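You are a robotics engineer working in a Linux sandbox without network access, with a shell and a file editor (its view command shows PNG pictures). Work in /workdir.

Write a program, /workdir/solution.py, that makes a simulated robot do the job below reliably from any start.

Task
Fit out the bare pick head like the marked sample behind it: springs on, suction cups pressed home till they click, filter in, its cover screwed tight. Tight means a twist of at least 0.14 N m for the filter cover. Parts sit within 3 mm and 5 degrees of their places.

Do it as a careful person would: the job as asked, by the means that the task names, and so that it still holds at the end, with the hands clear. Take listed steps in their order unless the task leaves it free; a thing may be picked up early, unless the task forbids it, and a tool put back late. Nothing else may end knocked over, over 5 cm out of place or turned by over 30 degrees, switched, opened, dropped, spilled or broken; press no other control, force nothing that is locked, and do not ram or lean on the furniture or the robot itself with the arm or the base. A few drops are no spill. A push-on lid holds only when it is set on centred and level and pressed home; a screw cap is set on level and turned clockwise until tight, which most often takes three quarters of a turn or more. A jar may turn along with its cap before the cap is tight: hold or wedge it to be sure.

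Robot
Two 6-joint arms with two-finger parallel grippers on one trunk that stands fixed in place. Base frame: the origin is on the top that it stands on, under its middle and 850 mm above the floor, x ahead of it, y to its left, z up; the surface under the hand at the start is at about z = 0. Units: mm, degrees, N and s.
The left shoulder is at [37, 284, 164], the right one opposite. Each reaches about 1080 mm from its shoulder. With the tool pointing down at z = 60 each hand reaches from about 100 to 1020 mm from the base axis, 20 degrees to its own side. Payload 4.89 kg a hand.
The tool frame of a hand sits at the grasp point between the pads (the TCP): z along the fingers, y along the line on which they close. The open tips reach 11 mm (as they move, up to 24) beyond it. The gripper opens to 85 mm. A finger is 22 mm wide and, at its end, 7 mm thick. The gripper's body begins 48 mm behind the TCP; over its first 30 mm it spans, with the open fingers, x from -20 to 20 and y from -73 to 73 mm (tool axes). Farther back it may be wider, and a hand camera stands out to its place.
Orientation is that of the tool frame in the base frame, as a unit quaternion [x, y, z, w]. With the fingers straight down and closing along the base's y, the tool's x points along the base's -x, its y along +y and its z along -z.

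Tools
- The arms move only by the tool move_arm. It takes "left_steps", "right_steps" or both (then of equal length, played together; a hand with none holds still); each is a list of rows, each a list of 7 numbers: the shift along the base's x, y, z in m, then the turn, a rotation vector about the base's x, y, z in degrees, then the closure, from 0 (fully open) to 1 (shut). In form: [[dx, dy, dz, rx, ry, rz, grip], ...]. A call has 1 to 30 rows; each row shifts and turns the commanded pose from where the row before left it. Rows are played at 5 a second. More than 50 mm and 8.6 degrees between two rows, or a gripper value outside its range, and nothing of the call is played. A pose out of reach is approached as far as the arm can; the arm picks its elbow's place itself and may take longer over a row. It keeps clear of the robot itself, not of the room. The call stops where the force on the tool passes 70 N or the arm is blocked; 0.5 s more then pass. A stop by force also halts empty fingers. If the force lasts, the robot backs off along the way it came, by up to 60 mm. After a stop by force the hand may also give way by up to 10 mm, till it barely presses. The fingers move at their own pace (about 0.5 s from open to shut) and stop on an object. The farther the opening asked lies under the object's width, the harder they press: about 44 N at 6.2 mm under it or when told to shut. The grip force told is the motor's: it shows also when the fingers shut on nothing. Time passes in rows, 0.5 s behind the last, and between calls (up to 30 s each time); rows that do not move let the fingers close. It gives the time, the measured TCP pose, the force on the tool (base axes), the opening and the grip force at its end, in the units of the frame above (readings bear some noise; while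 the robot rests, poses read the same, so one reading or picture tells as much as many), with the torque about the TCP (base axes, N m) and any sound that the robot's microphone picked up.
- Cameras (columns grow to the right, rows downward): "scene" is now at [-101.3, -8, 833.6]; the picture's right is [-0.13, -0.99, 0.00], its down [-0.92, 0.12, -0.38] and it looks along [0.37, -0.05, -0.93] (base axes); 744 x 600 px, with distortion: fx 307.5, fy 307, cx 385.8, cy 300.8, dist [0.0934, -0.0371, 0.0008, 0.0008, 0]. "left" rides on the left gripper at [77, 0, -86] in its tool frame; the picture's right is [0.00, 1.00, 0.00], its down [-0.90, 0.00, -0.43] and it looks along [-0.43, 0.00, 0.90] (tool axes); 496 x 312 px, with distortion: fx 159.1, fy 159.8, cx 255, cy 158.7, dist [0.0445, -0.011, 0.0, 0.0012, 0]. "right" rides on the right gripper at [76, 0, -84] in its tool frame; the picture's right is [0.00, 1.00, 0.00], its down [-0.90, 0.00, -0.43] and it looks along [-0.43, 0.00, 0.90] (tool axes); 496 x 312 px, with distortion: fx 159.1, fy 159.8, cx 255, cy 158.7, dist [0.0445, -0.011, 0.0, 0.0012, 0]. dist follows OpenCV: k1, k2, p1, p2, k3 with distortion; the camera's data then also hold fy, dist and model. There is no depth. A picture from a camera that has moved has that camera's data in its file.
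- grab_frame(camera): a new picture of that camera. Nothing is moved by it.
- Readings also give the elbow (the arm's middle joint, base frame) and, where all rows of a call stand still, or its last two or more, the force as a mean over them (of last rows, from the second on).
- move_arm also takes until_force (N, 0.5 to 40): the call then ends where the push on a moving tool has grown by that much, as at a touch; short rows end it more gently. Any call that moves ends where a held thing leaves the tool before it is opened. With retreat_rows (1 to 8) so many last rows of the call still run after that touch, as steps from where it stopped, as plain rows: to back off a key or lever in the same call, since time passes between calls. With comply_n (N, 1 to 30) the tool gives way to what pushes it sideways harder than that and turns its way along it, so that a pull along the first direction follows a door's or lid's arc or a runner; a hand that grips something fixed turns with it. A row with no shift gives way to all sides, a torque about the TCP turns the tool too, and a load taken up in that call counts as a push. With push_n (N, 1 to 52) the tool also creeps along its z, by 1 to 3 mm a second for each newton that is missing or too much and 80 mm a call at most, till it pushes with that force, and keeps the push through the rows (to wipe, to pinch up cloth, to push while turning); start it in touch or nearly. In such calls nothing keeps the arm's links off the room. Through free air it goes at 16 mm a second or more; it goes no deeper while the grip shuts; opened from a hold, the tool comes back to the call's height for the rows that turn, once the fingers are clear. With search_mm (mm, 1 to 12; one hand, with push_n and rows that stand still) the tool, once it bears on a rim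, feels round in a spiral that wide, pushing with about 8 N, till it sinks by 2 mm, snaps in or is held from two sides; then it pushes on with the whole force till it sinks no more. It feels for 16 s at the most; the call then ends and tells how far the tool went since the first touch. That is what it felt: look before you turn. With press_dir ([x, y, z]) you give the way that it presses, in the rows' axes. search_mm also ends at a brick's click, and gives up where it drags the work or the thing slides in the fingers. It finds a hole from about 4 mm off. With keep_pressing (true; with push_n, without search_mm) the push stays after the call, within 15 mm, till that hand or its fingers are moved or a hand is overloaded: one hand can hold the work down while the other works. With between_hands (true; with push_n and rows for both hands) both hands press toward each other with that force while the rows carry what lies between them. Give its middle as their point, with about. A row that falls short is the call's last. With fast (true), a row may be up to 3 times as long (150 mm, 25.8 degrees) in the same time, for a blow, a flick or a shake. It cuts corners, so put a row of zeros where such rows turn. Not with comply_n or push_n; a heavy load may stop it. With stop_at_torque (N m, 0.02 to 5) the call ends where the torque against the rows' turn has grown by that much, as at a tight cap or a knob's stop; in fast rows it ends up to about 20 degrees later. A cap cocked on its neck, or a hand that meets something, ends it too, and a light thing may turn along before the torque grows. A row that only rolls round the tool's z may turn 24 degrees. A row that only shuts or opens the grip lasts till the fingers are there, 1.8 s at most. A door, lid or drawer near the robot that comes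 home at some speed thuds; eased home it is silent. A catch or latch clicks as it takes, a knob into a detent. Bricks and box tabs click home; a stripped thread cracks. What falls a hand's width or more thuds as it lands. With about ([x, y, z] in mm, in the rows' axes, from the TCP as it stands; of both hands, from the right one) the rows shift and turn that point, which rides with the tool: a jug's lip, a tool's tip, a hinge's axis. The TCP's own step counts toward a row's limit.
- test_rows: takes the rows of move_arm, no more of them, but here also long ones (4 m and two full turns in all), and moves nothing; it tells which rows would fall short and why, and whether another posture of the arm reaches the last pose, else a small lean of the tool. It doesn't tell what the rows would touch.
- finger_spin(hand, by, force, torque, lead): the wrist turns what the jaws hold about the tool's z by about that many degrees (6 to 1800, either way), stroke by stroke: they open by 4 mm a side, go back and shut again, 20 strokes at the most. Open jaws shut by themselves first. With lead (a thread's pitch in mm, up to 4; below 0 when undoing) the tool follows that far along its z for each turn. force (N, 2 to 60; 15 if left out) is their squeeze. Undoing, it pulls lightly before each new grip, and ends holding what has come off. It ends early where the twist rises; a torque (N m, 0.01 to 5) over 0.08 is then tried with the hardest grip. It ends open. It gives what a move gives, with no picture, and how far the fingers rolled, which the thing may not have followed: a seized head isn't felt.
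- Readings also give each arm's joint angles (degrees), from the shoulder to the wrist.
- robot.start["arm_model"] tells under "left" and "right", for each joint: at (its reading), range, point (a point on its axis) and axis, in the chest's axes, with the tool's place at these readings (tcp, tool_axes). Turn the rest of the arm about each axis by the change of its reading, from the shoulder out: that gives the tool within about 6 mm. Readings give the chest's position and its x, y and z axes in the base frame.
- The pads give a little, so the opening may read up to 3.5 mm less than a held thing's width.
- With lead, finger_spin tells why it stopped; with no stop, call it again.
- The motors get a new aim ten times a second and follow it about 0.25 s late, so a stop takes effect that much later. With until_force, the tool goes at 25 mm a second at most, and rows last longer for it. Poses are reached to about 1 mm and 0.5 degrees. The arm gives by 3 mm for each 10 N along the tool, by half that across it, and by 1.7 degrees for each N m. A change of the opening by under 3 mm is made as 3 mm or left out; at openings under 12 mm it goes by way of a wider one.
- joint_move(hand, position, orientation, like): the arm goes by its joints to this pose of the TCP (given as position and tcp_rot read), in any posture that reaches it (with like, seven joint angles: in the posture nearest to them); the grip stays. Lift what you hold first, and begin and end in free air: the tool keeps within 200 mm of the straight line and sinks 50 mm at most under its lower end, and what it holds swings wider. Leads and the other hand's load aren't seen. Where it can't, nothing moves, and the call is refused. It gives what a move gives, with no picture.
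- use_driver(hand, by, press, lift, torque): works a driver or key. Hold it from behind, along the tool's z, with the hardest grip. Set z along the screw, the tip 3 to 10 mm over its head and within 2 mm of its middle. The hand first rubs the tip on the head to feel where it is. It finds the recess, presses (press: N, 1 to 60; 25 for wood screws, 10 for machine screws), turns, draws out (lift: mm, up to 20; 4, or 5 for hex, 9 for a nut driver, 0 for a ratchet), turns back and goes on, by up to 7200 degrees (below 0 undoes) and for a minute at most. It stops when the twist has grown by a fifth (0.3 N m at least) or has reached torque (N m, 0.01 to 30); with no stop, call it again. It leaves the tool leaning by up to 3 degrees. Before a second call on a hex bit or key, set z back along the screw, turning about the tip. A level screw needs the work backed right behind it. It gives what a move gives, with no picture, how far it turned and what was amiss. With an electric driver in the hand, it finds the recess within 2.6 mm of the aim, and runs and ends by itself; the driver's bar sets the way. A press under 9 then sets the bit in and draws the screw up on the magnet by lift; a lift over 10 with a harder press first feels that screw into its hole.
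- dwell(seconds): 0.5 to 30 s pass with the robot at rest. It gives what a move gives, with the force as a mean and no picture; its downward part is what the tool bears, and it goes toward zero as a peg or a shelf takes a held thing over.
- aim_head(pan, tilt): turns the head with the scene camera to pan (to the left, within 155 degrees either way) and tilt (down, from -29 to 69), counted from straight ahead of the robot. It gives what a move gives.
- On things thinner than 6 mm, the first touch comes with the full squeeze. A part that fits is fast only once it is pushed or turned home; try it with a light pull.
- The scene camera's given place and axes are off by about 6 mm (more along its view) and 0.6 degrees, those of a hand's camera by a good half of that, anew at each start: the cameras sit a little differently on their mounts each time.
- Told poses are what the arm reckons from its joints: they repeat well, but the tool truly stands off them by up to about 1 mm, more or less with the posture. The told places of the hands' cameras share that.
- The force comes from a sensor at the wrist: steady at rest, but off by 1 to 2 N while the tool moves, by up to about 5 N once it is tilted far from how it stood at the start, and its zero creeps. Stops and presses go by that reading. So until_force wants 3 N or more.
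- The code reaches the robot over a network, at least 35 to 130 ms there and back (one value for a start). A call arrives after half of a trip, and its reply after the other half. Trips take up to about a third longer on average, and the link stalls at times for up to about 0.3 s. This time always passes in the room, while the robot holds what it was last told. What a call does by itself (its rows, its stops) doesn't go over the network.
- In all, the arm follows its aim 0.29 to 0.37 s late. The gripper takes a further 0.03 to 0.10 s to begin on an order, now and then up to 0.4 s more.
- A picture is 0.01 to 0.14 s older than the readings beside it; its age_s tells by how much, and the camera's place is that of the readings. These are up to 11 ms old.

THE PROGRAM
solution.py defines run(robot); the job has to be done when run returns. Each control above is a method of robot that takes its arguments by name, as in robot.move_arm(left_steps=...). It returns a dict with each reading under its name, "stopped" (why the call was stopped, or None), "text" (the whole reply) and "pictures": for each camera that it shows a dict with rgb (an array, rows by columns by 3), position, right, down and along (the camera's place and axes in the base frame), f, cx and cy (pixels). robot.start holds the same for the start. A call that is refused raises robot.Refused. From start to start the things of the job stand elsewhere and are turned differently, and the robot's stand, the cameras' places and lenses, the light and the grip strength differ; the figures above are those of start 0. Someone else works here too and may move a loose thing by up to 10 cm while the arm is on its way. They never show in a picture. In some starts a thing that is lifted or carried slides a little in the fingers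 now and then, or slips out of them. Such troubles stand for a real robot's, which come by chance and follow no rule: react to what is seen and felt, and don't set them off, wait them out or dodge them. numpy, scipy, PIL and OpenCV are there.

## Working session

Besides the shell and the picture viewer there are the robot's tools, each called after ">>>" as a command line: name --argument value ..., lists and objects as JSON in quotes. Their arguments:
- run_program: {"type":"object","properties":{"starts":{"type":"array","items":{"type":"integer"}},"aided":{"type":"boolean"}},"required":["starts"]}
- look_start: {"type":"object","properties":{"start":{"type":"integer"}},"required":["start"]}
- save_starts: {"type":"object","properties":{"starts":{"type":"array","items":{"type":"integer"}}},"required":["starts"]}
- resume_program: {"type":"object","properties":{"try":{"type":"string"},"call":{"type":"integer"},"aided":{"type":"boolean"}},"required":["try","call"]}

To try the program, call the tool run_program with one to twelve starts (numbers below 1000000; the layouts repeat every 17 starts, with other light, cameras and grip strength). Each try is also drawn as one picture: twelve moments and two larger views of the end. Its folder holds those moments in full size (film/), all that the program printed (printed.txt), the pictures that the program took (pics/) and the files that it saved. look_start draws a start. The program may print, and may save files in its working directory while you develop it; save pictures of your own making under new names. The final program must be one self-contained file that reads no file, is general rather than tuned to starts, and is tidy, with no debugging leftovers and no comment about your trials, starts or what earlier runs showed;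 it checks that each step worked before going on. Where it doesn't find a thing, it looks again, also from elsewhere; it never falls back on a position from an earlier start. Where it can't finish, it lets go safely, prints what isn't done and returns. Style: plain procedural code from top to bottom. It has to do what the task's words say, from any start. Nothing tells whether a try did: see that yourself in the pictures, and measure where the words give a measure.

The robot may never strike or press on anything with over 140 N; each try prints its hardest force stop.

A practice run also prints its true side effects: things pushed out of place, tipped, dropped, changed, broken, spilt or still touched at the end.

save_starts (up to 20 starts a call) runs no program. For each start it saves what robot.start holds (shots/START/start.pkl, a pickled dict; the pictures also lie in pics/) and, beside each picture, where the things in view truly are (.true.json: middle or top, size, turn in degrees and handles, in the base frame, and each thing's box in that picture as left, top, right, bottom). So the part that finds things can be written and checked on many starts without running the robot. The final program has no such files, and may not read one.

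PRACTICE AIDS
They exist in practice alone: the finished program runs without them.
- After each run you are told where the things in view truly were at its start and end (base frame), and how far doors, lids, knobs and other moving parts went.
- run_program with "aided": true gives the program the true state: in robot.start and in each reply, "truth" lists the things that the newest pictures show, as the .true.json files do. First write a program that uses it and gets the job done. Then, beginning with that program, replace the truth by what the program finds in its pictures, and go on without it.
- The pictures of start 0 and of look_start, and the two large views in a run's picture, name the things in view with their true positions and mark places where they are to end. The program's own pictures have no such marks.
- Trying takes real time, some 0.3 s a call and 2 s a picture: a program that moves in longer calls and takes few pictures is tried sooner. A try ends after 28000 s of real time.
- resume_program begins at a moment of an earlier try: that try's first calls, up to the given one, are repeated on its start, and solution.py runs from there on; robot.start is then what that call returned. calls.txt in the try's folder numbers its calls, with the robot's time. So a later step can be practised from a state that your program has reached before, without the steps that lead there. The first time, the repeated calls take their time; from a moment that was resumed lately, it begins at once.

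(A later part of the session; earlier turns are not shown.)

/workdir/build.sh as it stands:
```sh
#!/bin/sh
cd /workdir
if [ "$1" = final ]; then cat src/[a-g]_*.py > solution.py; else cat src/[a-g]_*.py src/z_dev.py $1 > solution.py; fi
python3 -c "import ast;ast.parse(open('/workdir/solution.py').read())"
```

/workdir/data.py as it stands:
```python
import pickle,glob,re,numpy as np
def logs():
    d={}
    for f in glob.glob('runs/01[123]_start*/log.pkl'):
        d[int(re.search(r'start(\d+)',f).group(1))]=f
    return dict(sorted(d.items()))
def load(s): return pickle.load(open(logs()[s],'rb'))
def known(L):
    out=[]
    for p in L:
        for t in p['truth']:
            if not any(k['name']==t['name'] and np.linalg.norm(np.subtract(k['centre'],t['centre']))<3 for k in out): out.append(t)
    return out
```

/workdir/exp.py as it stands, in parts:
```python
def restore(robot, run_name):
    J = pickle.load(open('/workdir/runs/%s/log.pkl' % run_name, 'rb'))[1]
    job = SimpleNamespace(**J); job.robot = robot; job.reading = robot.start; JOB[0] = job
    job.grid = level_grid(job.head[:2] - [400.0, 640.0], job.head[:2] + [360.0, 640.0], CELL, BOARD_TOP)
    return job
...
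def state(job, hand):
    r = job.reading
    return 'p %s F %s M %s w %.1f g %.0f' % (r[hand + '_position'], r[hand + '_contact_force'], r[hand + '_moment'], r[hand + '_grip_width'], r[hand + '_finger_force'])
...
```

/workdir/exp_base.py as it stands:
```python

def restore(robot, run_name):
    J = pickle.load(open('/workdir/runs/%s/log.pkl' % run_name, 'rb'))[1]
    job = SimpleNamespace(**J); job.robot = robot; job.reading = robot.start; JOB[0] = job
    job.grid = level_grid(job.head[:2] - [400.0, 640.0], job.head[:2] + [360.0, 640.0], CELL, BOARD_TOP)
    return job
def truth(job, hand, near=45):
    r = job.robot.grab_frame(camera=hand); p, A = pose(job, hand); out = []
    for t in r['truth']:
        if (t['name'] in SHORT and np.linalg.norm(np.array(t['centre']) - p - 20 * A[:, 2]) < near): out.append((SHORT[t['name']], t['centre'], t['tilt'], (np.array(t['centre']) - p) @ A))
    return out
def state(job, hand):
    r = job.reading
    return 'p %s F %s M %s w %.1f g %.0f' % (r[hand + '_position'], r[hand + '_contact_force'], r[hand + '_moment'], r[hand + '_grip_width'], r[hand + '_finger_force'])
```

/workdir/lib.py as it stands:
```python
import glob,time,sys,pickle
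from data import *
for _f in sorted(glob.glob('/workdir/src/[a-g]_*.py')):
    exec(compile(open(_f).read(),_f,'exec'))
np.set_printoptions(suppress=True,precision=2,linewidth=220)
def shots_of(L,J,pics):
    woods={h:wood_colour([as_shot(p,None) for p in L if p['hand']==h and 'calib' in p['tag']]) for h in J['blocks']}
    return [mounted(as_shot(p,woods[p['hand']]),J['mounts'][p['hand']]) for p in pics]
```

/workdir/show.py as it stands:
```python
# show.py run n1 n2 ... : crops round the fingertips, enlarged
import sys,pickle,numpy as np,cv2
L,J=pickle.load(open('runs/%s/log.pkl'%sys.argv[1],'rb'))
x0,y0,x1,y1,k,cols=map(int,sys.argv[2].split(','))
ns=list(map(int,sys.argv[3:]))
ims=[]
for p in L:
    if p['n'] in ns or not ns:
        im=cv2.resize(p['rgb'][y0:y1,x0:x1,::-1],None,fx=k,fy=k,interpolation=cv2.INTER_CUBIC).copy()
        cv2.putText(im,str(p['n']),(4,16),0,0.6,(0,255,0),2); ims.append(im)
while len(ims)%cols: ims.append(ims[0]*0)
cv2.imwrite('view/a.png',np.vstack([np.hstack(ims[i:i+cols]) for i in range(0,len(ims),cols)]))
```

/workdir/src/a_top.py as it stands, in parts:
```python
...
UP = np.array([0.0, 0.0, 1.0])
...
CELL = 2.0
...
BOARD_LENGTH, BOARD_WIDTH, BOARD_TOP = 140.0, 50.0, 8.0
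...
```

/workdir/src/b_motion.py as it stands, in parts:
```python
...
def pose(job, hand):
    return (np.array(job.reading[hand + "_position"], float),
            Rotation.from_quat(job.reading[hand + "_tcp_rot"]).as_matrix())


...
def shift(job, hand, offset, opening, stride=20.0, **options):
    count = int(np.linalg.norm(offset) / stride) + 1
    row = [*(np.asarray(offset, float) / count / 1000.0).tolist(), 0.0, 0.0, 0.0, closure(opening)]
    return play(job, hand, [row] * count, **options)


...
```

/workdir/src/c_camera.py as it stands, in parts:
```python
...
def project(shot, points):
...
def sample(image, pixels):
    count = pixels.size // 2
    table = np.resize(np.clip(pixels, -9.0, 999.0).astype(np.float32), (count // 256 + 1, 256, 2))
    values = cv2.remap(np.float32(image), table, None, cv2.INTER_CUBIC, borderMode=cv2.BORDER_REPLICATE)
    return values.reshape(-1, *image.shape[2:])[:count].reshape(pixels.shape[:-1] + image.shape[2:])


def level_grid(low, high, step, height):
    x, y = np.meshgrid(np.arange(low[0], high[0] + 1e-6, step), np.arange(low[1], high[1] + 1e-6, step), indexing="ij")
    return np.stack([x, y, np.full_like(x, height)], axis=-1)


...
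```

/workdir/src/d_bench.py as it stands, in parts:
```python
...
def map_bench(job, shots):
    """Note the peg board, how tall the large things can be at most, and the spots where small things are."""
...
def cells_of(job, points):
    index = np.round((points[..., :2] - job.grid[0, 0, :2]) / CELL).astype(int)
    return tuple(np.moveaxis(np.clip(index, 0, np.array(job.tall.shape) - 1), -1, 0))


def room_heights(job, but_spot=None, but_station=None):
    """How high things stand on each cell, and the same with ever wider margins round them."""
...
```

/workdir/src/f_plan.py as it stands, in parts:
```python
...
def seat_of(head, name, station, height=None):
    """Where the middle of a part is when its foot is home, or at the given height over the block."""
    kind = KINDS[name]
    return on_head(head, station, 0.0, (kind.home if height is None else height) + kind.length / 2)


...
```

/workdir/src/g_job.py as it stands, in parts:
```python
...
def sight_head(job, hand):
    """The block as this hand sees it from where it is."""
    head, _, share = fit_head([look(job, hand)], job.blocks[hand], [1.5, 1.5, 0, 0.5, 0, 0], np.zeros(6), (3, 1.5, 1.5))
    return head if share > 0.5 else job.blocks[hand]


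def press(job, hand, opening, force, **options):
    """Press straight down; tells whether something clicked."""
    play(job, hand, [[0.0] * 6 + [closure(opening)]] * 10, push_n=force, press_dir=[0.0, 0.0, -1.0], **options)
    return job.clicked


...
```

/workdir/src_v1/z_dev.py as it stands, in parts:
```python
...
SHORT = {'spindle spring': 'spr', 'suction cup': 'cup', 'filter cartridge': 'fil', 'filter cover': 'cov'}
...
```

```bash
cd /workdir && python show.py 033_start89 130,0,380,170,3,1 233 && cp view/a.png view/p1.png && python - <<'EOF'
import pickle
for r,lo,hi in (('033_start89',228,234),('033_start92',609,617),('033_start86',0,0)):
    L,J=pickle.load(open('/workdir/runs/%s/log.pkl'%r,'rb'))
    print(r,[p['n'] for p in L if lo<=p['n']<=hi])
EOF
cat > t_m.py <<'EOF'
from lib import *
ims=[]
for d,n0,n1,n,c in (('033_start89',125,169,234,(355,211)),('033_start92',538,582,612,(315,-85))):
    L,J=pickle.load(open('runs/'+d+'/log.pkl','rb'))
    job=SimpleNamespace(**J); job.grid=level_grid(job.head[:2] - [400.0, 640.0], job.head[:2] + [360.0, 640.0], CELL, BOARD_TOP); job.board=None
    shots=shots_of(L,J,[p for p in L if p['tag'].endswith('survey') and n0<=p['n']<=n1]); map_bench(job,shots)
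    sh=shots_of(L,J,[p for p in L if p['n']==n])[0]
    g=level_grid(np.array(c)-100.,np.array(c)+100.,0.4,7.)
    h=room_heights(job)[0][cells_of(job,g)]
    im=cv2.applyColorMap(np.uint8(np.clip(h*2.7,0,255)),cv2.COLORMAP_JET)[::-1,::-1]
    rgb=np.uint8(np.clip(sample(sh.rgb,project(sh,g)),0,1)*255)[::-1,::-1,::-1]
    ims.append(np.hstack([rgb,cv2.addWeighted(im,0.6,np.ascontiguousarray(rgb),0.4,0)]))
cv2.imwrite('view/a.png',np.vstack(ims))
EOF
python t_m.py
```

```text
Traceback (most recent call last):
  File "/workdir/show.py", line 12, in <module>
    cv2.imwrite('view/a.png',np.vstack([np.hstack(ims[i:i+cols]) for i in range(0,len(ims),cols)]))
                             ~~~~~~~~~^^^^^^^^^^^^^^^^^^^^^^^^^^^^^^^^^^^^^^^^^^^^^^^^^^^^^^^^^^^^
ValueError: need at least one array to concatenate
```

View /workdir/view/a.png

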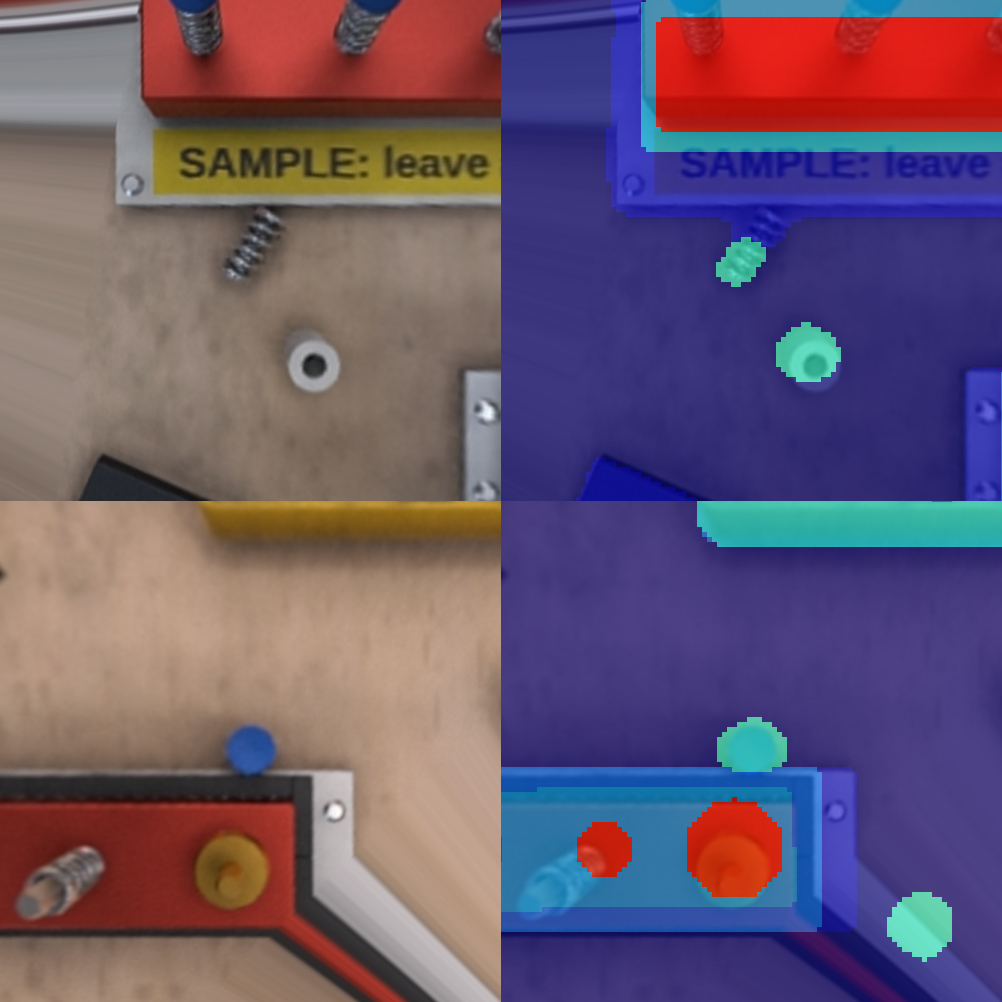

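```bash
cd /workdir && sed -n 286,325p runs/033_start92/calls.txt | cut -c1-200 | tr '\n' ';'; echo; sed -n 484,522p runs/033_start92/calls.txt | cut -c1-200 | tr '\n' ';'; echo; grep -h "mount .* stops" runs/030_*/notes.txt runs/033_*/notes.txt | grep -o "stops.*" | grep "8[6-9]\]" | sort | uniq -c | sort -rn | head -50; grep -B4 -A1 "does not go on" runs/033_start87/notes.txt runs/030_*/notes.txt | cut -c1-220
```

```text
286 365.1 s test_rows;287 368.2 s move_arm;288 368.3 s grab_frame;289 369.3 s move_arm;290 370.2 s move_arm;291 371.1 s move_arm;292 371.9 s move_arm;293 372.8 s move_arm;294 373.7 s move_arm;295 374.6 s move_arm;296 376.9 s move_arm;297 394.2 s move_arm;298 396.9 s move_arm;299 398.0 s move_arm;300 398.9 s move_arm;301 399.8 s move_arm;302 400.7 s move_arm;303 401.6 s move_arm;304 402.5 s move_arm;305 403.4 s move_arm;306 404.3 s move_arm;307 406.1 s move_arm;308 423.3 s move_arm;309 426.0 s move_arm;310 427.1 s move_arm;311 428.0 s move_arm;312 428.9 s move_arm;313 429.8 s move_arm;314 430.7 s move_arm;315 431.6 s move_arm;316 432.5 s move_arm;317 433.4 s move_arm;318 435.2 s move_arm;319 452.5 s move_arm;320 455.2 s move_arm;321 456.3 s move_arm;322 456.8 s test_rows;323 461.3 s move_arm;324 464.5 s move_arm;325 465.6 s move_arm;
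484 662.4 s move_arm;485 662.7 s test_rows;486 664.6 s move_arm;487 664.7 s grab_frame;488 665.7 s move_arm;489 666.6 s move_arm;490 667.5 s move_arm;491 668.4 s move_arm;492 669.2 s move_arm;493 670.1 s move_arm;494 671.0 s move_arm;495 673.4 s move_arm;496 690.7 s move_arm;497 693.4 s move_arm;498 694.9 s move_arm;499 695.8 s move_arm;500 696.6 s move_arm;501 697.5 s move_arm;502 698.4 s move_arm;503 699.3 s move_arm;504 700.2 s move_arm;505 701.1 s move_arm;506 703.0 s move_arm;507 710.2 s move_arm;508 712.9 s move_arm;509 714.4 s move_arm;510 715.3 s move_arm;511 716.2 s move_arm;512 717.0 s move_arm;513 717.9 s move_arm;514 718.8 s move_arm;515 719.7 s move_arm;516 720.6 s move_arm;517 722.4 s move_arm;518 728.2 s move_arm;519 729.3 s move_arm;520 730.8 s move_arm;521 732.1 s move_arm;522 732.3 s test_rows;
      7 stops [89, 88]
      5 stops [90, 88]
      4 stops [98, 88]
      4 stops [98, 87]
      3 stops [98, 86]
      3 stops [97, 87]
      3 stops [96, 88]
      3 stops [90, 89]
      2 stops [96, 87]
      2 stops [89, 87]
      2 stops [88, 87]
      2 stops [88, 86]
      1 stops [99, 97, 87]
      1 stops [99, 89]
      1 stops [99, 88]
      1 stops [99, 87]
      1 stops [98, 98, 87, 97, 88, 87, 97, 87]
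      1 stops [98, 87, 87, 95, 87, 87, 98, 87]
      1 stops [94, 86]
      1 stops [89, 86]
      1 stops [87, 86]
runs/033_start87/notes.txt-  #268-272 t324 inspect right -> True <cup [ 118.8 -193.    10.5] [0. 0. 1.]> at [ 118.8 -193. ]
runs/033_start87/notes.txt-  #272-283 t340 pick right <cup <cup [ 118.8 -193.    10.5] [0. 0. 1.]>> -> True <cup [ 0.1  0.  19.7] -12.0> w 11.6 F 38 yaw 45 tilt 12
runs/033_start87/notes.txt-  #283-285 t343 carry right 20.5 -> [277.1  81.   87.3] yaw 45 tilt 12
runs/033_start87/notes.txt-     # 286 true in hand cup [-0.7 -0.6 18.6] tilt 0 model [ 0.1  0.  19.7]
runs/033_start87/notes.txt:  # 311 mount RAISED Mishap('the cup does not go on')
runs/033_start87/notes.txt-  #311-313 t425 carry right 14.0 -> [173.8   4.5  29.8] yaw 60 tilt 12
--
runs/030_start70/notes.txt-  #187-194 t257 pick right <cup <cup [ 119.3 -192.9   10.5] [0. 0. 1.]>> -> True <cup [ 0.2  0.  18.8] -12.0> w 13.7 F 8 yaw 45 tilt 12
runs/030_start70/notes.txt-  #194-196 t260 carry right 20.5 -> [277.4  81.1  86.4] yaw 45 tilt 12
runs/030_start70/notes.txt-     # 197 true in hand cup [-0.3  0.4 18.4] tilt 0 model [ 0.2  0.  18.8]
runs/030_start70/notes.txt-     # 201 ['mount'] move_arm stopped in row 10 (right hand): it sank and bears again, or is held from two sides; the commanded pose is now the measured one []
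runs/030_start70/notes.txt:  # 220 mount RAISED Mishap('the cup does not go on')
runs/030_start70/notes.txt-  #220-222 t343 carry right 14.0 -> [173.7   3.2  28.9] yaw 60 tilt 12
```

```bash
cd /workdir && cat > e1.py <<'EOF'
def heads(job, hand):
    r = job.robot.grab_frame(camera=hand)
    return [(t['name'][:12], t['centre'], t.get('tilt'), t.get('yaw')) for t in r['truth'] if ('bare' in t['name']) or (t['name'] in SHORT and np.linalg.norm(np.array(t['centre'])[:2] - job.P[:2]) < 15)]
def _run(robot):
    name = {368:'033_start92', 664:'033_start92'}.get(int(robot.start['t']), '033_start87')
    job = restore(robot, name); hand='right'; job.active=hand; job.clicked=False
    mid = {368:[-2.6,0,19.9], 664:[0.7,0,20.7]}.get(int(robot.start['t']), [0.1,0,19.7])
    axes = pose(job,hand)[1]; sh=5.0
    seat = seat_of(sight_head(job, hand), 'cup', 78.0); job.P=seat
    home = seat - axes @ np.array(mid)
    print('seat',seat,'home',home, heads(job,hand))
    for gain in (1.0, 0.7, 0.7, 0.5, 0.5, 0.5, 0.5):
        error = home+18.5*UP - pose(job, hand)[0]; print('  err',error)
        shift(job, hand, gain * error, sh)
    print(state(job,hand), heads(job,hand))
    shift(job, hand, -24.5 * UP, sh, 1.5, until_force=4.0)
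    print('touch',state(job,hand), heads(job,hand))
    press(job,hand,sh,15.0,search_mm=4.0)
    print('search',state(job,hand), heads(job,hand)); print([l for l in job.reading['text'].splitlines() if not l.startswith(('left', 'right_', 'chest', 'head', 't:'))])
    for F in (19,25,30):
        if job.clicked: break
        press(job,hand,sh,F)
        print(F,job.clicked,state(job,hand), heads(job,hand))
EOF
cat exp_base.py e1.py > exp.py; ./build.sh exp.py
```

```text
(no output)
```

>>> resume_program --try "033_start92" --call 287 --aided true

```text
start 92: the program ran to its end; ended at 403 s after 20 calls; force stops 0; side effects: ph spring1 is still touched; ph cup2 is still touched; ph cup2 does not stay where it was left; picture: runs/036_start92/film.png
truly, at the start (base frame, mm): spindle spring middle [253.0, 354.0, 15.0], turned 110.0 degrees; spindle spring middle [295.0, 236.0, 23.0], turned -74.0 degrees; spindle spring middle [316.0, 151.0, 7.0], turned 16.0 degrees; filter cartridge middle [183.0, 227.0, 13.0], turned 169.0 degrees; suction cup middle [159.0, -126.0, 10.0], turned -59.0 degrees; suction cup middle [259.0, -260.0, 10.0], turned 42.0 degrees; filter cover middle [332.0, -207.0, 19.0], turned -99.0 degrees; main switch middle [528.0, -295.0, 66.0], turned to 90.0 degrees (shut 0.0, open 90.0); start button middle [462.0, -295.0, 62.0], slid to -0.0 (shut 0.0, open 4.0); copper contact middle [500.0, 354.0, 5.0], turned 81.0 degrees; copper contact middle [500.0, 388.0, 5.0], turned -95.0 degrees; tarnished contact middle [465.0, -125.0, 5.0], turned 80.0 degrees; yellow rework tray middle [450.0, -140.0, 14.0], turned -90.0 degrees; copper contact middle [470.0, 354.0, 5.0], turned 97.0 degrees; copper contact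 middle [470.0, 389.0, 5.0], turned -81.0 degrees; blue parts tray middle [470.0, 405.0, 14.0], turned -90.0 degrees
truly, at the end (base frame, mm): spindle spring middle [275.0, 26.0, 43.0], turned -22.0 degrees; spindle spring middle [275.0, 77.0, 43.0], turned -120.0 degrees; spindle spring middle [275.0, -27.0, 43.0], turned 46.0 degrees; filter cartridge middle [183.0, 227.0, 13.0], turned 169.0 degrees; suction cup middle [159.0, -126.0, 10.0], turned -59.0 degrees; suction cup middle [278.0, 79.0, 78.0], turned -90.0 degrees; filter cover middle [332.0, -207.0, 19.0], turned -99.0 degrees; bare pick head middle [275.0, -1.0, 37.0], turned -90.0 degrees; peg board middle [295.0, 236.0, 9.0], turned -74.0 degrees; tarnished contact middle [465.0, -91.0, 5.0], turned -95.0 degrees; tarnished contact middle [465.0, -125.0, 5.0], turned 80.0 degrees; yellow rework tray middle [450.0, -140.0, 14.0], turned -90.0 degrees; tarnished contact middle [430.0, -157.0, 5.0], turned -90.0 degrees; copper contact middle [440.0, 356.0, 5.0], turned 81.0 degrees; tarnished contact middle [438.0, -189.0, 5.0], turned 86.0 degrees; copper contact middle [470.0, 354.0, 5.0], turned 97.0 degrees
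truly, parts that move: main switch turns from 0 (shut) to 90 (open) degrees: 90 at the start, 90 to 90 on the way, 90 at the end; start button slides from 0 (shut) to 4 (open) mm: -0 at the start, -0 to -0 on the way, -0 at the end; emergency stop slides from 0 (shut) to 8 (open) mm: 0 at the start, 0 to 0 on the way, 0 at the end; stop button slides from 0 (shut) to 4 (open) mm: -0 at the start, -0 to -0 on the way, -0 at the end; speed dial turns from -60 (shut) to 60 (open) degrees: 0 at the start, 0 to 0 on the way, 0 at the end; direction switch turns from -45 (shut) to 45 (open) degrees: 45 at the start, 45 to 45 on the way, 45 at the end; zero button slides from 0 (shut) to 4 (open) mm: -0 at the start, -0 to -0 on the way, -0 at the end; hood lamp switch turns from 0 (shut) to 90 (open) degrees: 90 at the start, 90 to 90 on the way, 90 at the end
seat [276.   77.6  68. ] home [281.9  83.5  86.3] [('spindle spri', [275.0, 78.0, 43.0], 0, -120.0), ('suction cup', [275.0, 78.0, 89.0], 0, -85.0), ('bare pick he', [275.0, 0.0, 37.0], 0, -90.0)]
  err [ 0.3 -0.4 -1.3]
  err [ 0.5 -0.2 -0.2]
  err [-0.5 -0.5 -0.2]
  err [-0.6  0.6 -0.2]
  err [ 0.4 -0.4 -0.1]
  err [ 0.3 -0.4 -0.1]
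  err [ 0.3  0.6 -0. ]
p [282.6, 82.8, 104.9] F [-1.9, 0.6, -0.8] M [-0.15, -0.2, 0.15] w 12.5 g 21 [('spindle spri', [275.0, 78.0, 43.0], 0, -120.0), ('suction cup', [277.0, 77.0, 87.0], 0, -85.0), ('bare pick he', [275.0, 0.0, 37.0], 0, -90.0)]
touch p [282.8, 82.8, 95.9] F [-1.8, 0.9, -0.4] M [-0.18, -0.18, 0.16] w 12.5 g 21 [('spindle spri', [275.0, 78.0, 43.0], 0, -120.0), ('suction cup', [277.0, 77.0, 78.0], 0, -85.0), ('bare pick he', [275.0, 0.0, 37.0], 0, -90.0)]
search p [282.7, 82.8, 95.5] F [-2.8, 2.1, 7.6] M [-0.15, -0.05, 0.06] w 12.2 g 21 [('spindle spri', [275.0, 78.0, 43.0], 0, -120.0), ('suction cup', [276.0, 77.0, 78.0], 0, -89.0), ('bare pick he', [275.0, 0.0, 37.0], 0, -90.0)]
["right joints allow a turn about the tool's z of: [170.0, -180.0]", 'the right tool went since the first touch: [-0.2, -0.1, -0.3]']
19 False p [283.5, 83.2, 95.2] F [-3.3, 0.2, 18.7] M [-0.19, 0.1, 0.08] w 12.2 g 21 [('spindle spri', [275.0, 78.0, 43.0], 0, -120.0), ('suction cup', [277.0, 77.0, 78.0], 2, -90.0), ('bare pick he', [275.0, 0.0, 37.0], 0, -90.0)]
25 False p [284.2, 83.7, 88.5] F [-2.2, 2.3, 21.5] M [-0.17, 0.06, 0.11] w 12.2 g 21 [('spindle spri', [275.0, 78.0, 43.0], 0, -120.0), ('suction cup', [278.0, 77.0, 78.0], 5, -90.0), ('bare pick he', [275.0, 0.0, 37.0], 0, -90.0)]
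30 False p [283.9, 84.9, 79.0] F [-2.6, 5.1, 22.6] M [-0.09, 0.02, 0.09] w 12.2 g 21 [('spindle spri', [275.0, 77.0, 43.0], 0, -120.0), ('suction cup', [278.0, 79.0, 78.0], 8, -90.0), ('bare pick he', [275.0, -1.0, 37.0], 0, -90.0)]
```

>>> resume_program --try "033_start92" --call 486 --aided true

```text
start 92: the program ran to its end; ended at 679 s after 20 calls; force stops 0; side effects: ph spring1 is still touched; ph cup2 is still touched; picture: runs/037_start92/film.png
truly, at the start (base frame, mm): spindle spring middle [253.0, 354.0, 15.0], turned 110.0 degrees; spindle spring middle [295.0, 236.0, 23.0], turned -74.0 degrees; spindle spring middle [316.0, 151.0, 7.0], turned 16.0 degrees; filter cartridge middle [183.0, 227.0, 13.0], turned 169.0 degrees; suction cup middle [159.0, -126.0, 10.0], turned -59.0 degrees; suction cup middle [259.0, -260.0, 10.0], turned 42.0 degrees; filter cover middle [332.0, -207.0, 19.0], turned -99.0 degrees; main switch middle [528.0, -295.0, 66.0], turned to 90.0 degrees (shut 0.0, open 90.0); start button middle [462.0, -295.0, 62.0], slid to -0.0 (shut 0.0, open 4.0); copper contact middle [500.0, 354.0, 5.0], turned 81.0 degrees; copper contact middle [500.0, 388.0, 5.0], turned -95.0 degrees; tarnished contact middle [465.0, -125.0, 5.0], turned 80.0 degrees; yellow rework tray middle [450.0, -140.0, 14.0], turned -90.0 degrees; copper contact middle [470.0, 354.0, 5.0], turned 97.0 degrees; copper contact middle [470.0, 389.0, 5.0], turned -81.0 degrees; blue parts tray middle [470.0, 405.0, 14.0], turned -90.0 degrees
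truly, at the end (base frame, mm): spindle spring middle [301.0, 33.0, 53.0], turned 9.0 degrees; spindle spring middle [274.0, 76.0, 53.0], turned -64.0 degrees; spindle spring middle [329.0, -11.0, 53.0], turned 75.0 degrees; filter cartridge middle [183.0, 227.0, 13.0], turned 169.0 degrees; suction cup middle [159.0, -126.0, 10.0], turned -59.0 degrees; suction cup middle [259.0, -260.0, 10.0], turned 42.0 degrees; suction cup middle [273.0, 77.0, 78.0], turned -60.0 degrees; filter cover middle [332.0, -207.0, 19.0], turned -99.0 degrees; bare pick head middle [315.0, 11.0, 47.0], turned -57.0 degrees; peg board middle [295.0, 236.0, 9.0], turned -74.0 degrees; tarnished contact middle [465.0, -91.0, 5.0], turned -95.0 degrees; tarnished contact middle [465.0, -125.0, 5.0], turned 80.0 degrees; yellow rework tray middle [450.0, -140.0, 14.0], turned -90.0 degrees; tarnished contact middle [430.0, -157.0, 5.0], turned -90.0 degrees; tarnished contact middle [438.0, -189.0, 5.0], turned 86.0 degrees; copper contact middle [440.0, 356.0, 5.0], turned 81.0 degrees
truly, parts that move: main switch turns from 0 (shut) to 90 (open) degrees: 90 at the start, 90 to 90 on the way, 90 at the end; start button slides from 0 (shut) to 4 (open) mm: -0 at the start, -0 to -0 on the way, -0 at the end; stop button slides from 0 (shut) to 4 (open) mm: -0 at the start, -0 to -0 on the way, -0 at the end; speed dial turns from -60 (shut) to 60 (open) degrees: 0 at the start, 0 to 0 on the way, 0 at the end; zero button slides from 0 (shut) to 4 (open) mm: -0 at the start, -0 to -0 on the way, -0 at the end; direction switch turns from -45 (shut) to 45 (open) degrees: 45 at the start, 45 to 45 on the way, 45 at the end; emergency stop slides from 0 (shut) to 8 (open) mm: 0 at the start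, 0 to 0 on the way, 0 at the end; hood lamp switch turns from 0 (shut) to 90 (open) degrees: 90 at the start, 90 to 90 on the way, 90 at the end
seat [274.2  78.   68. ] home [274.7  79.7  87.6] [('spindle spri', [277.0, 75.0, 120.0], 3, -74.0), ('suction cup', [275.0, 75.0, 146.0], 3, -51.0), ('bare pick he', [326.0, 16.0, 114.0], 3, -50.0)]
  err [ -5.6   0.9 -28. ]
  err [ 1.2  0.  -0.4]
  err [ 0.3 -0.3 -0.1]
  err [ 0.3 -0.3 -0.1]
  err [ 0.3 -0.3 -0.1]
  err [-0.3  0.7  0.6]
  err [-0.3  0.7  0.6]
p [274.9, 80.2, 106.0] F [-0.2, -0.4, -5.3] M [0.39, 0.24, -0.02] w 16.3 g 32 [('spindle spri', [272.0, 77.0, 92.0], 2, -73.0), ('suction cup', [270.0, 77.0, 118.0], 2, -52.0), ('bare pick he', [320.0, 16.0, 86.0], 2, -52.0)]
touch p [274.8, 80.1, 82.5] F [-0.1, -0.4, -5.2] M [0.4, 0.22, -0.01] w 16.3 g 30 [('spindle spri', [272.0, 77.0, 69.0], 2, -73.0), ('suction cup', [271.0, 76.0, 94.0], 2, -53.0), ('bare pick he', [319.0, 15.0, 62.0], 2, -53.0)]
search p [277.2, 80.2, 65.5] F [-1.6, 1.6, 0.2] M [0.28, 0.2, -0.05] w 15.6 g 30 [('spindle spri', [274.0, 76.0, 53.0], 0, -64.0), ('suction cup', [273.0, 77.0, 78.0], 0, -59.0), ('bare pick he', [315.0, 11.0, 47.0], 0, -57.0)]
["right joints allow a turn about the tool's z of: [160.0, -180.0]", 'the right tool went since the first touch: [1.3, -0.4, -1.6]']
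19 False p [277.3, 80.2, 65.3] F [-3.1, -3.8, 15.6] M [0.14, 0.18, 0.0] w 15.6 g 29 [('spindle spri', [274.0, 76.0, 53.0], 0, -64.0), ('suction cup', [273.0, 77.0, 78.0], 0, -59.0), ('bare pick he', [315.0, 11.0, 47.0], 0, -57.0)]
25 False p [277.6, 80.6, 64.4] F [-3.0, -4.5, 17.9] M [0.15, 0.27, 0.01] w 15.2 g 29 [('spindle spri', [274.0, 76.0, 53.0], 0, -64.0), ('suction cup', [273.0, 77.0, 78.0], 0, -60.0), ('bare pick he', [315.0, 11.0, 47.0], 0, -57.0)]
30 False p [277.6, 80.9, 63.3] F [-1.8, -3.0, 24.6] M [0.13, 0.29, 0.01] w 14.8 g 29 [('spindle spri', [274.0, 76.0, 53.0], 0, -64.0), ('suction cup', [273.0, 77.0, 78.0], 0, -60.0), ('bare pick he', [315.0, 11.0, 47.0], 0, -57.0)]
```

>>> resume_program --try "033_start87" --call 285 --aided true

```text
start 87: the program ran to its end; ended at 377 s after 20 calls; force stops 0; side effects: ph cup1 is still touched; picture: runs/038_start87/film.png
truly, at the start (base frame, mm): spindle spring middle [202.0, 248.0, 23.0], turned -91.0 degrees; spindle spring middle [204.0, 169.0, 23.0], turned 138.0 degrees; spindle spring middle [123.0, 49.0, 15.0], turned 18.0 degrees; filter cartridge middle [341.0, -47.0, 13.0], turned 27.0 degrees; suction cup middle [149.0, -114.0, 10.0], turned 137.0 degrees; suction cup middle [120.0, -193.0, 10.0], turned -127.0 degrees; suction cup middle [196.0, -287.0, 10.0], turned -79.0 degrees; filter cover middle [334.0, -191.0, 19.0], turned -156.0 degrees; main switch middle [528.0, -295.0, 66.0], turned to 90.0 degrees (shut 0.0, open 90.0); speed dial middle [528.0, -375.0, 66.0], turned to 0.0 degrees (shut -60.0, open 60.0); direction switch middle [528.0, -455.0, 66.0], turned to 45.0 degrees (shut -45.0, open 45.0); start button middle [462.0, -295.0, 62.0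], slid to -0.0 (shut 0.0, open 4.0); stop button middle [462.0, -375.0, 62.0], slid to -0.0 (shut 0.0, open 4.0); zero button middle [462.0, -455.0, 62.0], slid to -0.0 (shut 0.0, open 4.0); black plastic tray middle [731.0, 50.0, 11.0], turned -91.0 degrees; hood lamp switch middle [528.0, -560.0, 66.0], turned to 90.0 degrees (shut 0.0, open 90.0)
truly, at the end (base frame, mm): spindle spring middle [275.0, 25.0, 43.0], turned -150.0 degrees; spindle spring middle [275.0, 78.0, 43.0], turned 110.0 degrees; spindle spring middle [275.0, -26.0, 43.0], turned 64.0 degrees; filter cartridge middle [341.0, -47.0, 13.0], turned 27.0 degrees; suction cup middle [149.0, -114.0, 10.0], turned 137.0 degrees; suction cup middle [276.0, 78.0, 69.0], turned -120.0 degrees; suction cup middle [196.0, -287.0, 10.0], turned -79.0 degrees; filter cover middle [334.0, -191.0, 19.0], turned -156.0 degrees; bare pick head middle [275.0, 0.0, 37.0], turned -90.0 degrees; peg board middle [201.0, 204.0, 9.0], turned -91.0 degrees; tarnished contact middle [465.0, -91.0, 5.0], turned -95.0 degrees; tarnished contact middle [465.0, -125.0, 5.0], turned 80.0 degrees; yellow rework tray middle [450.0, -140.0, 14.0], turned -90.0 degrees; tarnished contact middle [430.0, -157.0, 5.0], turned -90.0 degrees; tarnished contact middle [438.0, -189.0, 5.0], turned 86.0 degrees; copper contact middle [440.0, 356.0, 5.0], turned 81.0 degrees
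truly, parts that move: main switch turns from 0 (shut) to 90 (open) degrees: 90 at the start, 90 to 90 on the way, 90 at the end; speed dial turns from -60 (shut) to 60 (open) degrees: 0 at the start, 0 to 0 on the way, 0 at the end; direction switch turns from -45 (shut) to 45 (open) degrees: 45 at the start, 45 to 45 on the way, 45 at the end; start button slides from 0 (shut) to 4 (open) mm: -0 at the start, -0 to -0 on the way, -0 at the end; stop button slides from 0 (shut) to 4 (open) mm: -0 at the start, -0 to -0 on the way, -0 at the end; zero button slides from 0 (shut) to 4 (open) mm: -0 at the start, -0 to -0 on the way, -0 at the end; hood lamp switch turns from 0 (shut) to 90 (open) degrees: 90 at the start, 90 to 90 on the way, 90 at the end; emergency stop slides from 0 (shut) to 8 (open) mm: 0 at the start, 0 to 0 on the way, 0 at the end
seat [274.1  78.4  68. ] home [277.1  81.4  87.2] [('spindle spri', [274.0, 79.0, 43.0], 0, 111.0), ('suction cup', [274.0, 79.0, 89.0], 0, -126.0), ('bare pick he', [275.0, 0.0, 37.0], 0, -90.0)]
  err [ 0.1 -0.3 -1.8]
  err [ 0.3  0.4 -0.6]
  err [0.5 0.2 0.5]
  err [-0.7  0.1  0.7]
  err [-0.7  0.2 -0.5]
  err [ 0.2  0.2 -0.4]
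  err [ 0.2  0.2 -0.4]
p [276.9, 81.2, 106.1] F [0.0, 0.3, 0.2] M [-0.04, 0.01, 0.03] w 11.6 g 38 [('spindle spri', [274.0, 79.0, 43.0], 0, 111.0), ('suction cup', [274.0, 79.0, 87.0], 0, -125.0), ('bare pick he', [275.0, 0.0, 37.0], 0, -90.0)]
touch p [276.8, 81.6, 97.1] F [-0.5, 0.5, 0.9] M [-0.03, -0.04, 0.02] w 11.6 g 38 [('spindle spri', [274.0, 79.0, 43.0], 0, 111.0), ('suction cup', [274.0, 79.0, 78.0], 0, -125.0), ('bare pick he', [275.0, 0.0, 37.0], 0, -90.0)]
search p [276.9, 81.5, 97.0] F [-1.5, 3.7, 8.5] M [0.08, 0.14, -0.01] w 11.6 g 38 [('spindle spri', [275.0, 78.0, 43.0], 0, 110.0), ('suction cup', [275.0, 79.0, 78.0], 0, -125.0), ('bare pick he', [275.0, 0.0, 37.0], 0, -90.0)]
["right joints allow a turn about the tool's z of: [160.0, -180.0]", 'the right tool went since the first touch: [0.1, -0.2, 0.0]']
19 False p [277.6, 81.4, 97.0] F [-1.9, 0.2, 18.3] M [-0.14, 0.13, 0.0] w 11.6 g 38 [('spindle spri', [275.0, 78.0, 43.0], 0, 110.0), ('suction cup', [275.0, 79.0, 78.0], 0, -124.0), ('bare pick he', [275.0, 0.0, 37.0], 0, -90.0)]
25 False p [278.2, 81.8, 96.5] F [-1.2, 1.0, 25.1] M [-0.09, 0.14, -0.02] w 11.2 g 38 [('spindle spri', [275.0, 78.0, 43.0], 0, 110.0), ('suction cup', [276.0, 79.0, 78.0], 3, -122.0), ('bare pick he', [275.0, 0.0, 37.0], 0, -90.0)]
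30 False p [278.4, 81.2, 84.5] F [0.5, -2.4, 22.9] M [-0.05, 0.04, 0.02] w 16.4 g 37 [('spindle spri', [275.0, 78.0, 43.0], 0, 110.0), ('suction cup', [276.0, 78.0, 69.0], 10, -120.0), ('bare pick he', [275.0, 0.0, 37.0], 0, -90.0)]
```

```bash
cd /workdir && cat > e1.py <<'EOF'
def heads(job, hand):
    r = job.robot.grab_frame(camera=hand)
    return [(t['name'][:12], t['centre'], t.get('tilt'), t.get('yaw')) for t in r['truth'] if ('bare' in t['name']) or (t['name'] in SHORT and np.linalg.norm(np.array(t['centre'])[:2] - job.P[:2]) < 15)]
def _run(robot):
    name = {368:'033_start92', 664:'033_start92'}.get(int(robot.start['t']), '033_start87')
    job = restore(robot, name); hand='right'; job.active=hand; job.clicked=False
    mid = {368:[-2.6,0,19.9], 664:[0.7,0,20.7]}.get(int(robot.start['t']), [0.1,0,19.7])
    axes = pose(job,hand)[1]; sh=5.0
    seat = seat_of(sight_head(job, hand), 'cup', 78.0); job.P=seat
    home = seat - axes @ np.array(mid)
    print('seat',seat,'home',home, heads(job,hand))
    out=[]
    for dx in np.arange(-3,3.1,0.75):
        line=''
        for dy in np.arange(-3,3.1,0.75):
            shift(job,hand,home+[dx,dy,13.0]-pose(job,hand)[0],sh)
            p0=pose(job,hand)[0]-home
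            st=shift(job, hand, (5.0-p0[2]) * UP, sh, 1.5, until_force=4.0)
            p=pose(job,hand)[0]-home
            out.append((*p0,*p,st)); line+=' %4.1f'%p[2]+('*' if st else ' ')
            if job.clicked: print('CLICK',p); return
            shift(job,hand,(13.0-p[2])*UP,sh)
        print(dx,line)
    print(heads(job,hand)); np.save('hops.npy',np.array(out))
EOF
cat exp_base.py e1.py > exp.py; ./build.sh exp.py
```

```text
(no output)
```

>>> resume_program --try "033_start87" --call 285 --aided true

```text
start 87: the program ran to its end; ended at 594 s after 246 calls; force stops 0; side effects: ph cup1 is still touched; picture: runs/039_start87/film.png
truly, at the start (base frame, mm): spindle spring middle [202.0, 248.0, 23.0], turned -91.0 degrees; spindle spring middle [204.0, 169.0, 23.0], turned 138.0 degrees; spindle spring middle [123.0, 49.0, 15.0], turned 18.0 degrees; filter cartridge middle [341.0, -47.0, 13.0], turned 27.0 degrees; suction cup middle [149.0, -114.0, 10.0], turned 137.0 degrees; suction cup middle [120.0, -193.0, 10.0], turned -127.0 degrees; suction cup middle [196.0, -287.0, 10.0], turned -79.0 degrees; filter cover middle [334.0, -191.0, 19.0], turned -156.0 degrees; main switch middle [528.0, -295.0, 66.0], turned to 90.0 degrees (shut 0.0, open 90.0); speed dial middle [528.0, -375.0, 66.0], turned to 0.0 degrees (shut -60.0, open 60.0); direction switch middle [528.0, -455.0, 66.0], turned to 45.0 degrees (shut -45.0, open 45.0); start button middle [462.0, -295.0, 62.0], slid to -0.0 (shut 0.0, open 4.0); stop button middle [462.0, -375.0, 62.0], slid to -0.0 (shut 0.0, open 4.0); zero button middle [462.0, -455.0, 62.0], slid to -0.0 (shut 0.0, open 4.0); black plastic tray middle [731.0, 50.0, 11.0],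 turned -91.0 degrees; hood lamp switch middle [528.0, -560.0, 66.0], turned to 90.0 degrees (shut 0.0, open 90.0)
truly, at the end (base frame, mm): spindle spring middle [275.0, 26.0, 43.0], turned -150.0 degrees; spindle spring middle [274.0, 79.0, 43.0], turned 111.0 degrees; spindle spring middle [275.0, -25.0, 43.0], turned 65.0 degrees; filter cartridge middle [341.0, -47.0, 13.0], turned 27.0 degrees; suction cup middle [149.0, -114.0, 10.0], turned 137.0 degrees; suction cup middle [277.0, 82.0, 82.0], turned -121.0 degrees; suction cup middle [196.0, -287.0, 10.0], turned -79.0 degrees; filter cover middle [334.0, -191.0, 19.0], turned -156.0 degrees; bare pick head middle [275.0, 0.0, 37.0], turned -90.0 degrees; peg board middle [201.0, 204.0, 9.0], turned -91.0 degrees; tarnished contact middle [465.0, -91.0, 5.0], turned -95.0 degrees; tarnished contact middle [465.0, -125.0, 5.0], turned 80.0 degrees; yellow rework tray middle [450.0, -140.0, 14.0], turned -90.0 degrees; tarnished contact middle [430.0, -157.0, 5.0], turned -90.0 degrees; copper contact middle [440.0, 356.0, 5.0], turned 81.0 degrees; tarnished contact middle [438.0, -189.0, 5.0], turned 86.0 degrees
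truly, parts that move: main switch turns from 0 (shut) to 90 (open) degrees: 90 at the start, 90 to 90 on the way, 90 at the end; speed dial turns from -60 (shut) to 60 (open) degrees: 0 at the start, 0 to 0 on the way, 0 at the end; direction switch turns from -45 (shut) to 45 (open) degrees: 45 at the start, 45 to 45 on the way, 45 at the end; start button slides from 0 (shut) to 4 (open) mm: -0 at the start, -0 to -0 on the way, -0 at the end; stop button slides from 0 (shut) to 4 (open) mm: -0 at the start, -0 to -0 on the way, -0 at the end; zero button slides from 0 (shut) to 4 (open) mm: -0 at the start, -0 to -0 on the way, -0 at the end; hood lamp switch turns from 0 (shut) to 90 (open) degrees: 90 at the start, 90 to 90 on the way, 90 at the end
seat [274.1  78.3  68. ] home [277.1  81.3  87.2] [('spindle spri', [274.0, 79.0, 43.0], 0, 111.0), ('suction cup', [275.0, 79.0, 89.0], 0, -126.0), ('bare pick he', [275.0, 0.0, 37.0], 0, -90.0)]
-3.0  10.1* 10.2* 10.1* 10.1* 10.2* 10.1* 10.1* 10.2*  9.9*
-2.25  10.0* 10.0*  9.9* 10.0* 10.1*  9.9* 10.2* 10.2* 10.4*
-1.5   9.9* 10.1* 10.2* 10.0* 10.1* 10.0* 10.1* 10.1* 10.2*
-0.75  10.2* 10.0* 10.2* 10.2* 10.1* 10.3* 10.3* 10.1* 10.2*
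0.0  10.0*  9.9* 10.1* 10.2* 10.0* 10.1* 10.1* 10.1* 10.0*
0.75  10.2* 10.0* 10.2* 10.0* 10.0* 10.0* 10.0* 10.0*  9.9*
1.5  10.2* 10.2* 10.1* 10.2*  9.8* 10.1* 10.1* 10.3* 10.0*
2.25  10.0* 10.3* 10.1*  9.8* 10.1* 10.0* 10.0*  9.8* 10.0*
3.0  10.3* 10.2* 10.0* 10.2* 10.3* 10.2* 10.1* 10.1*  9.9*
[('spindle spri', [274.0, 79.0, 43.0], 0, 111.0), ('suction cup', [277.0, 82.0, 82.0], 1, -121.0), ('bare pick he', [275.0, 0.0, 37.0], 0, -90.0)]
```

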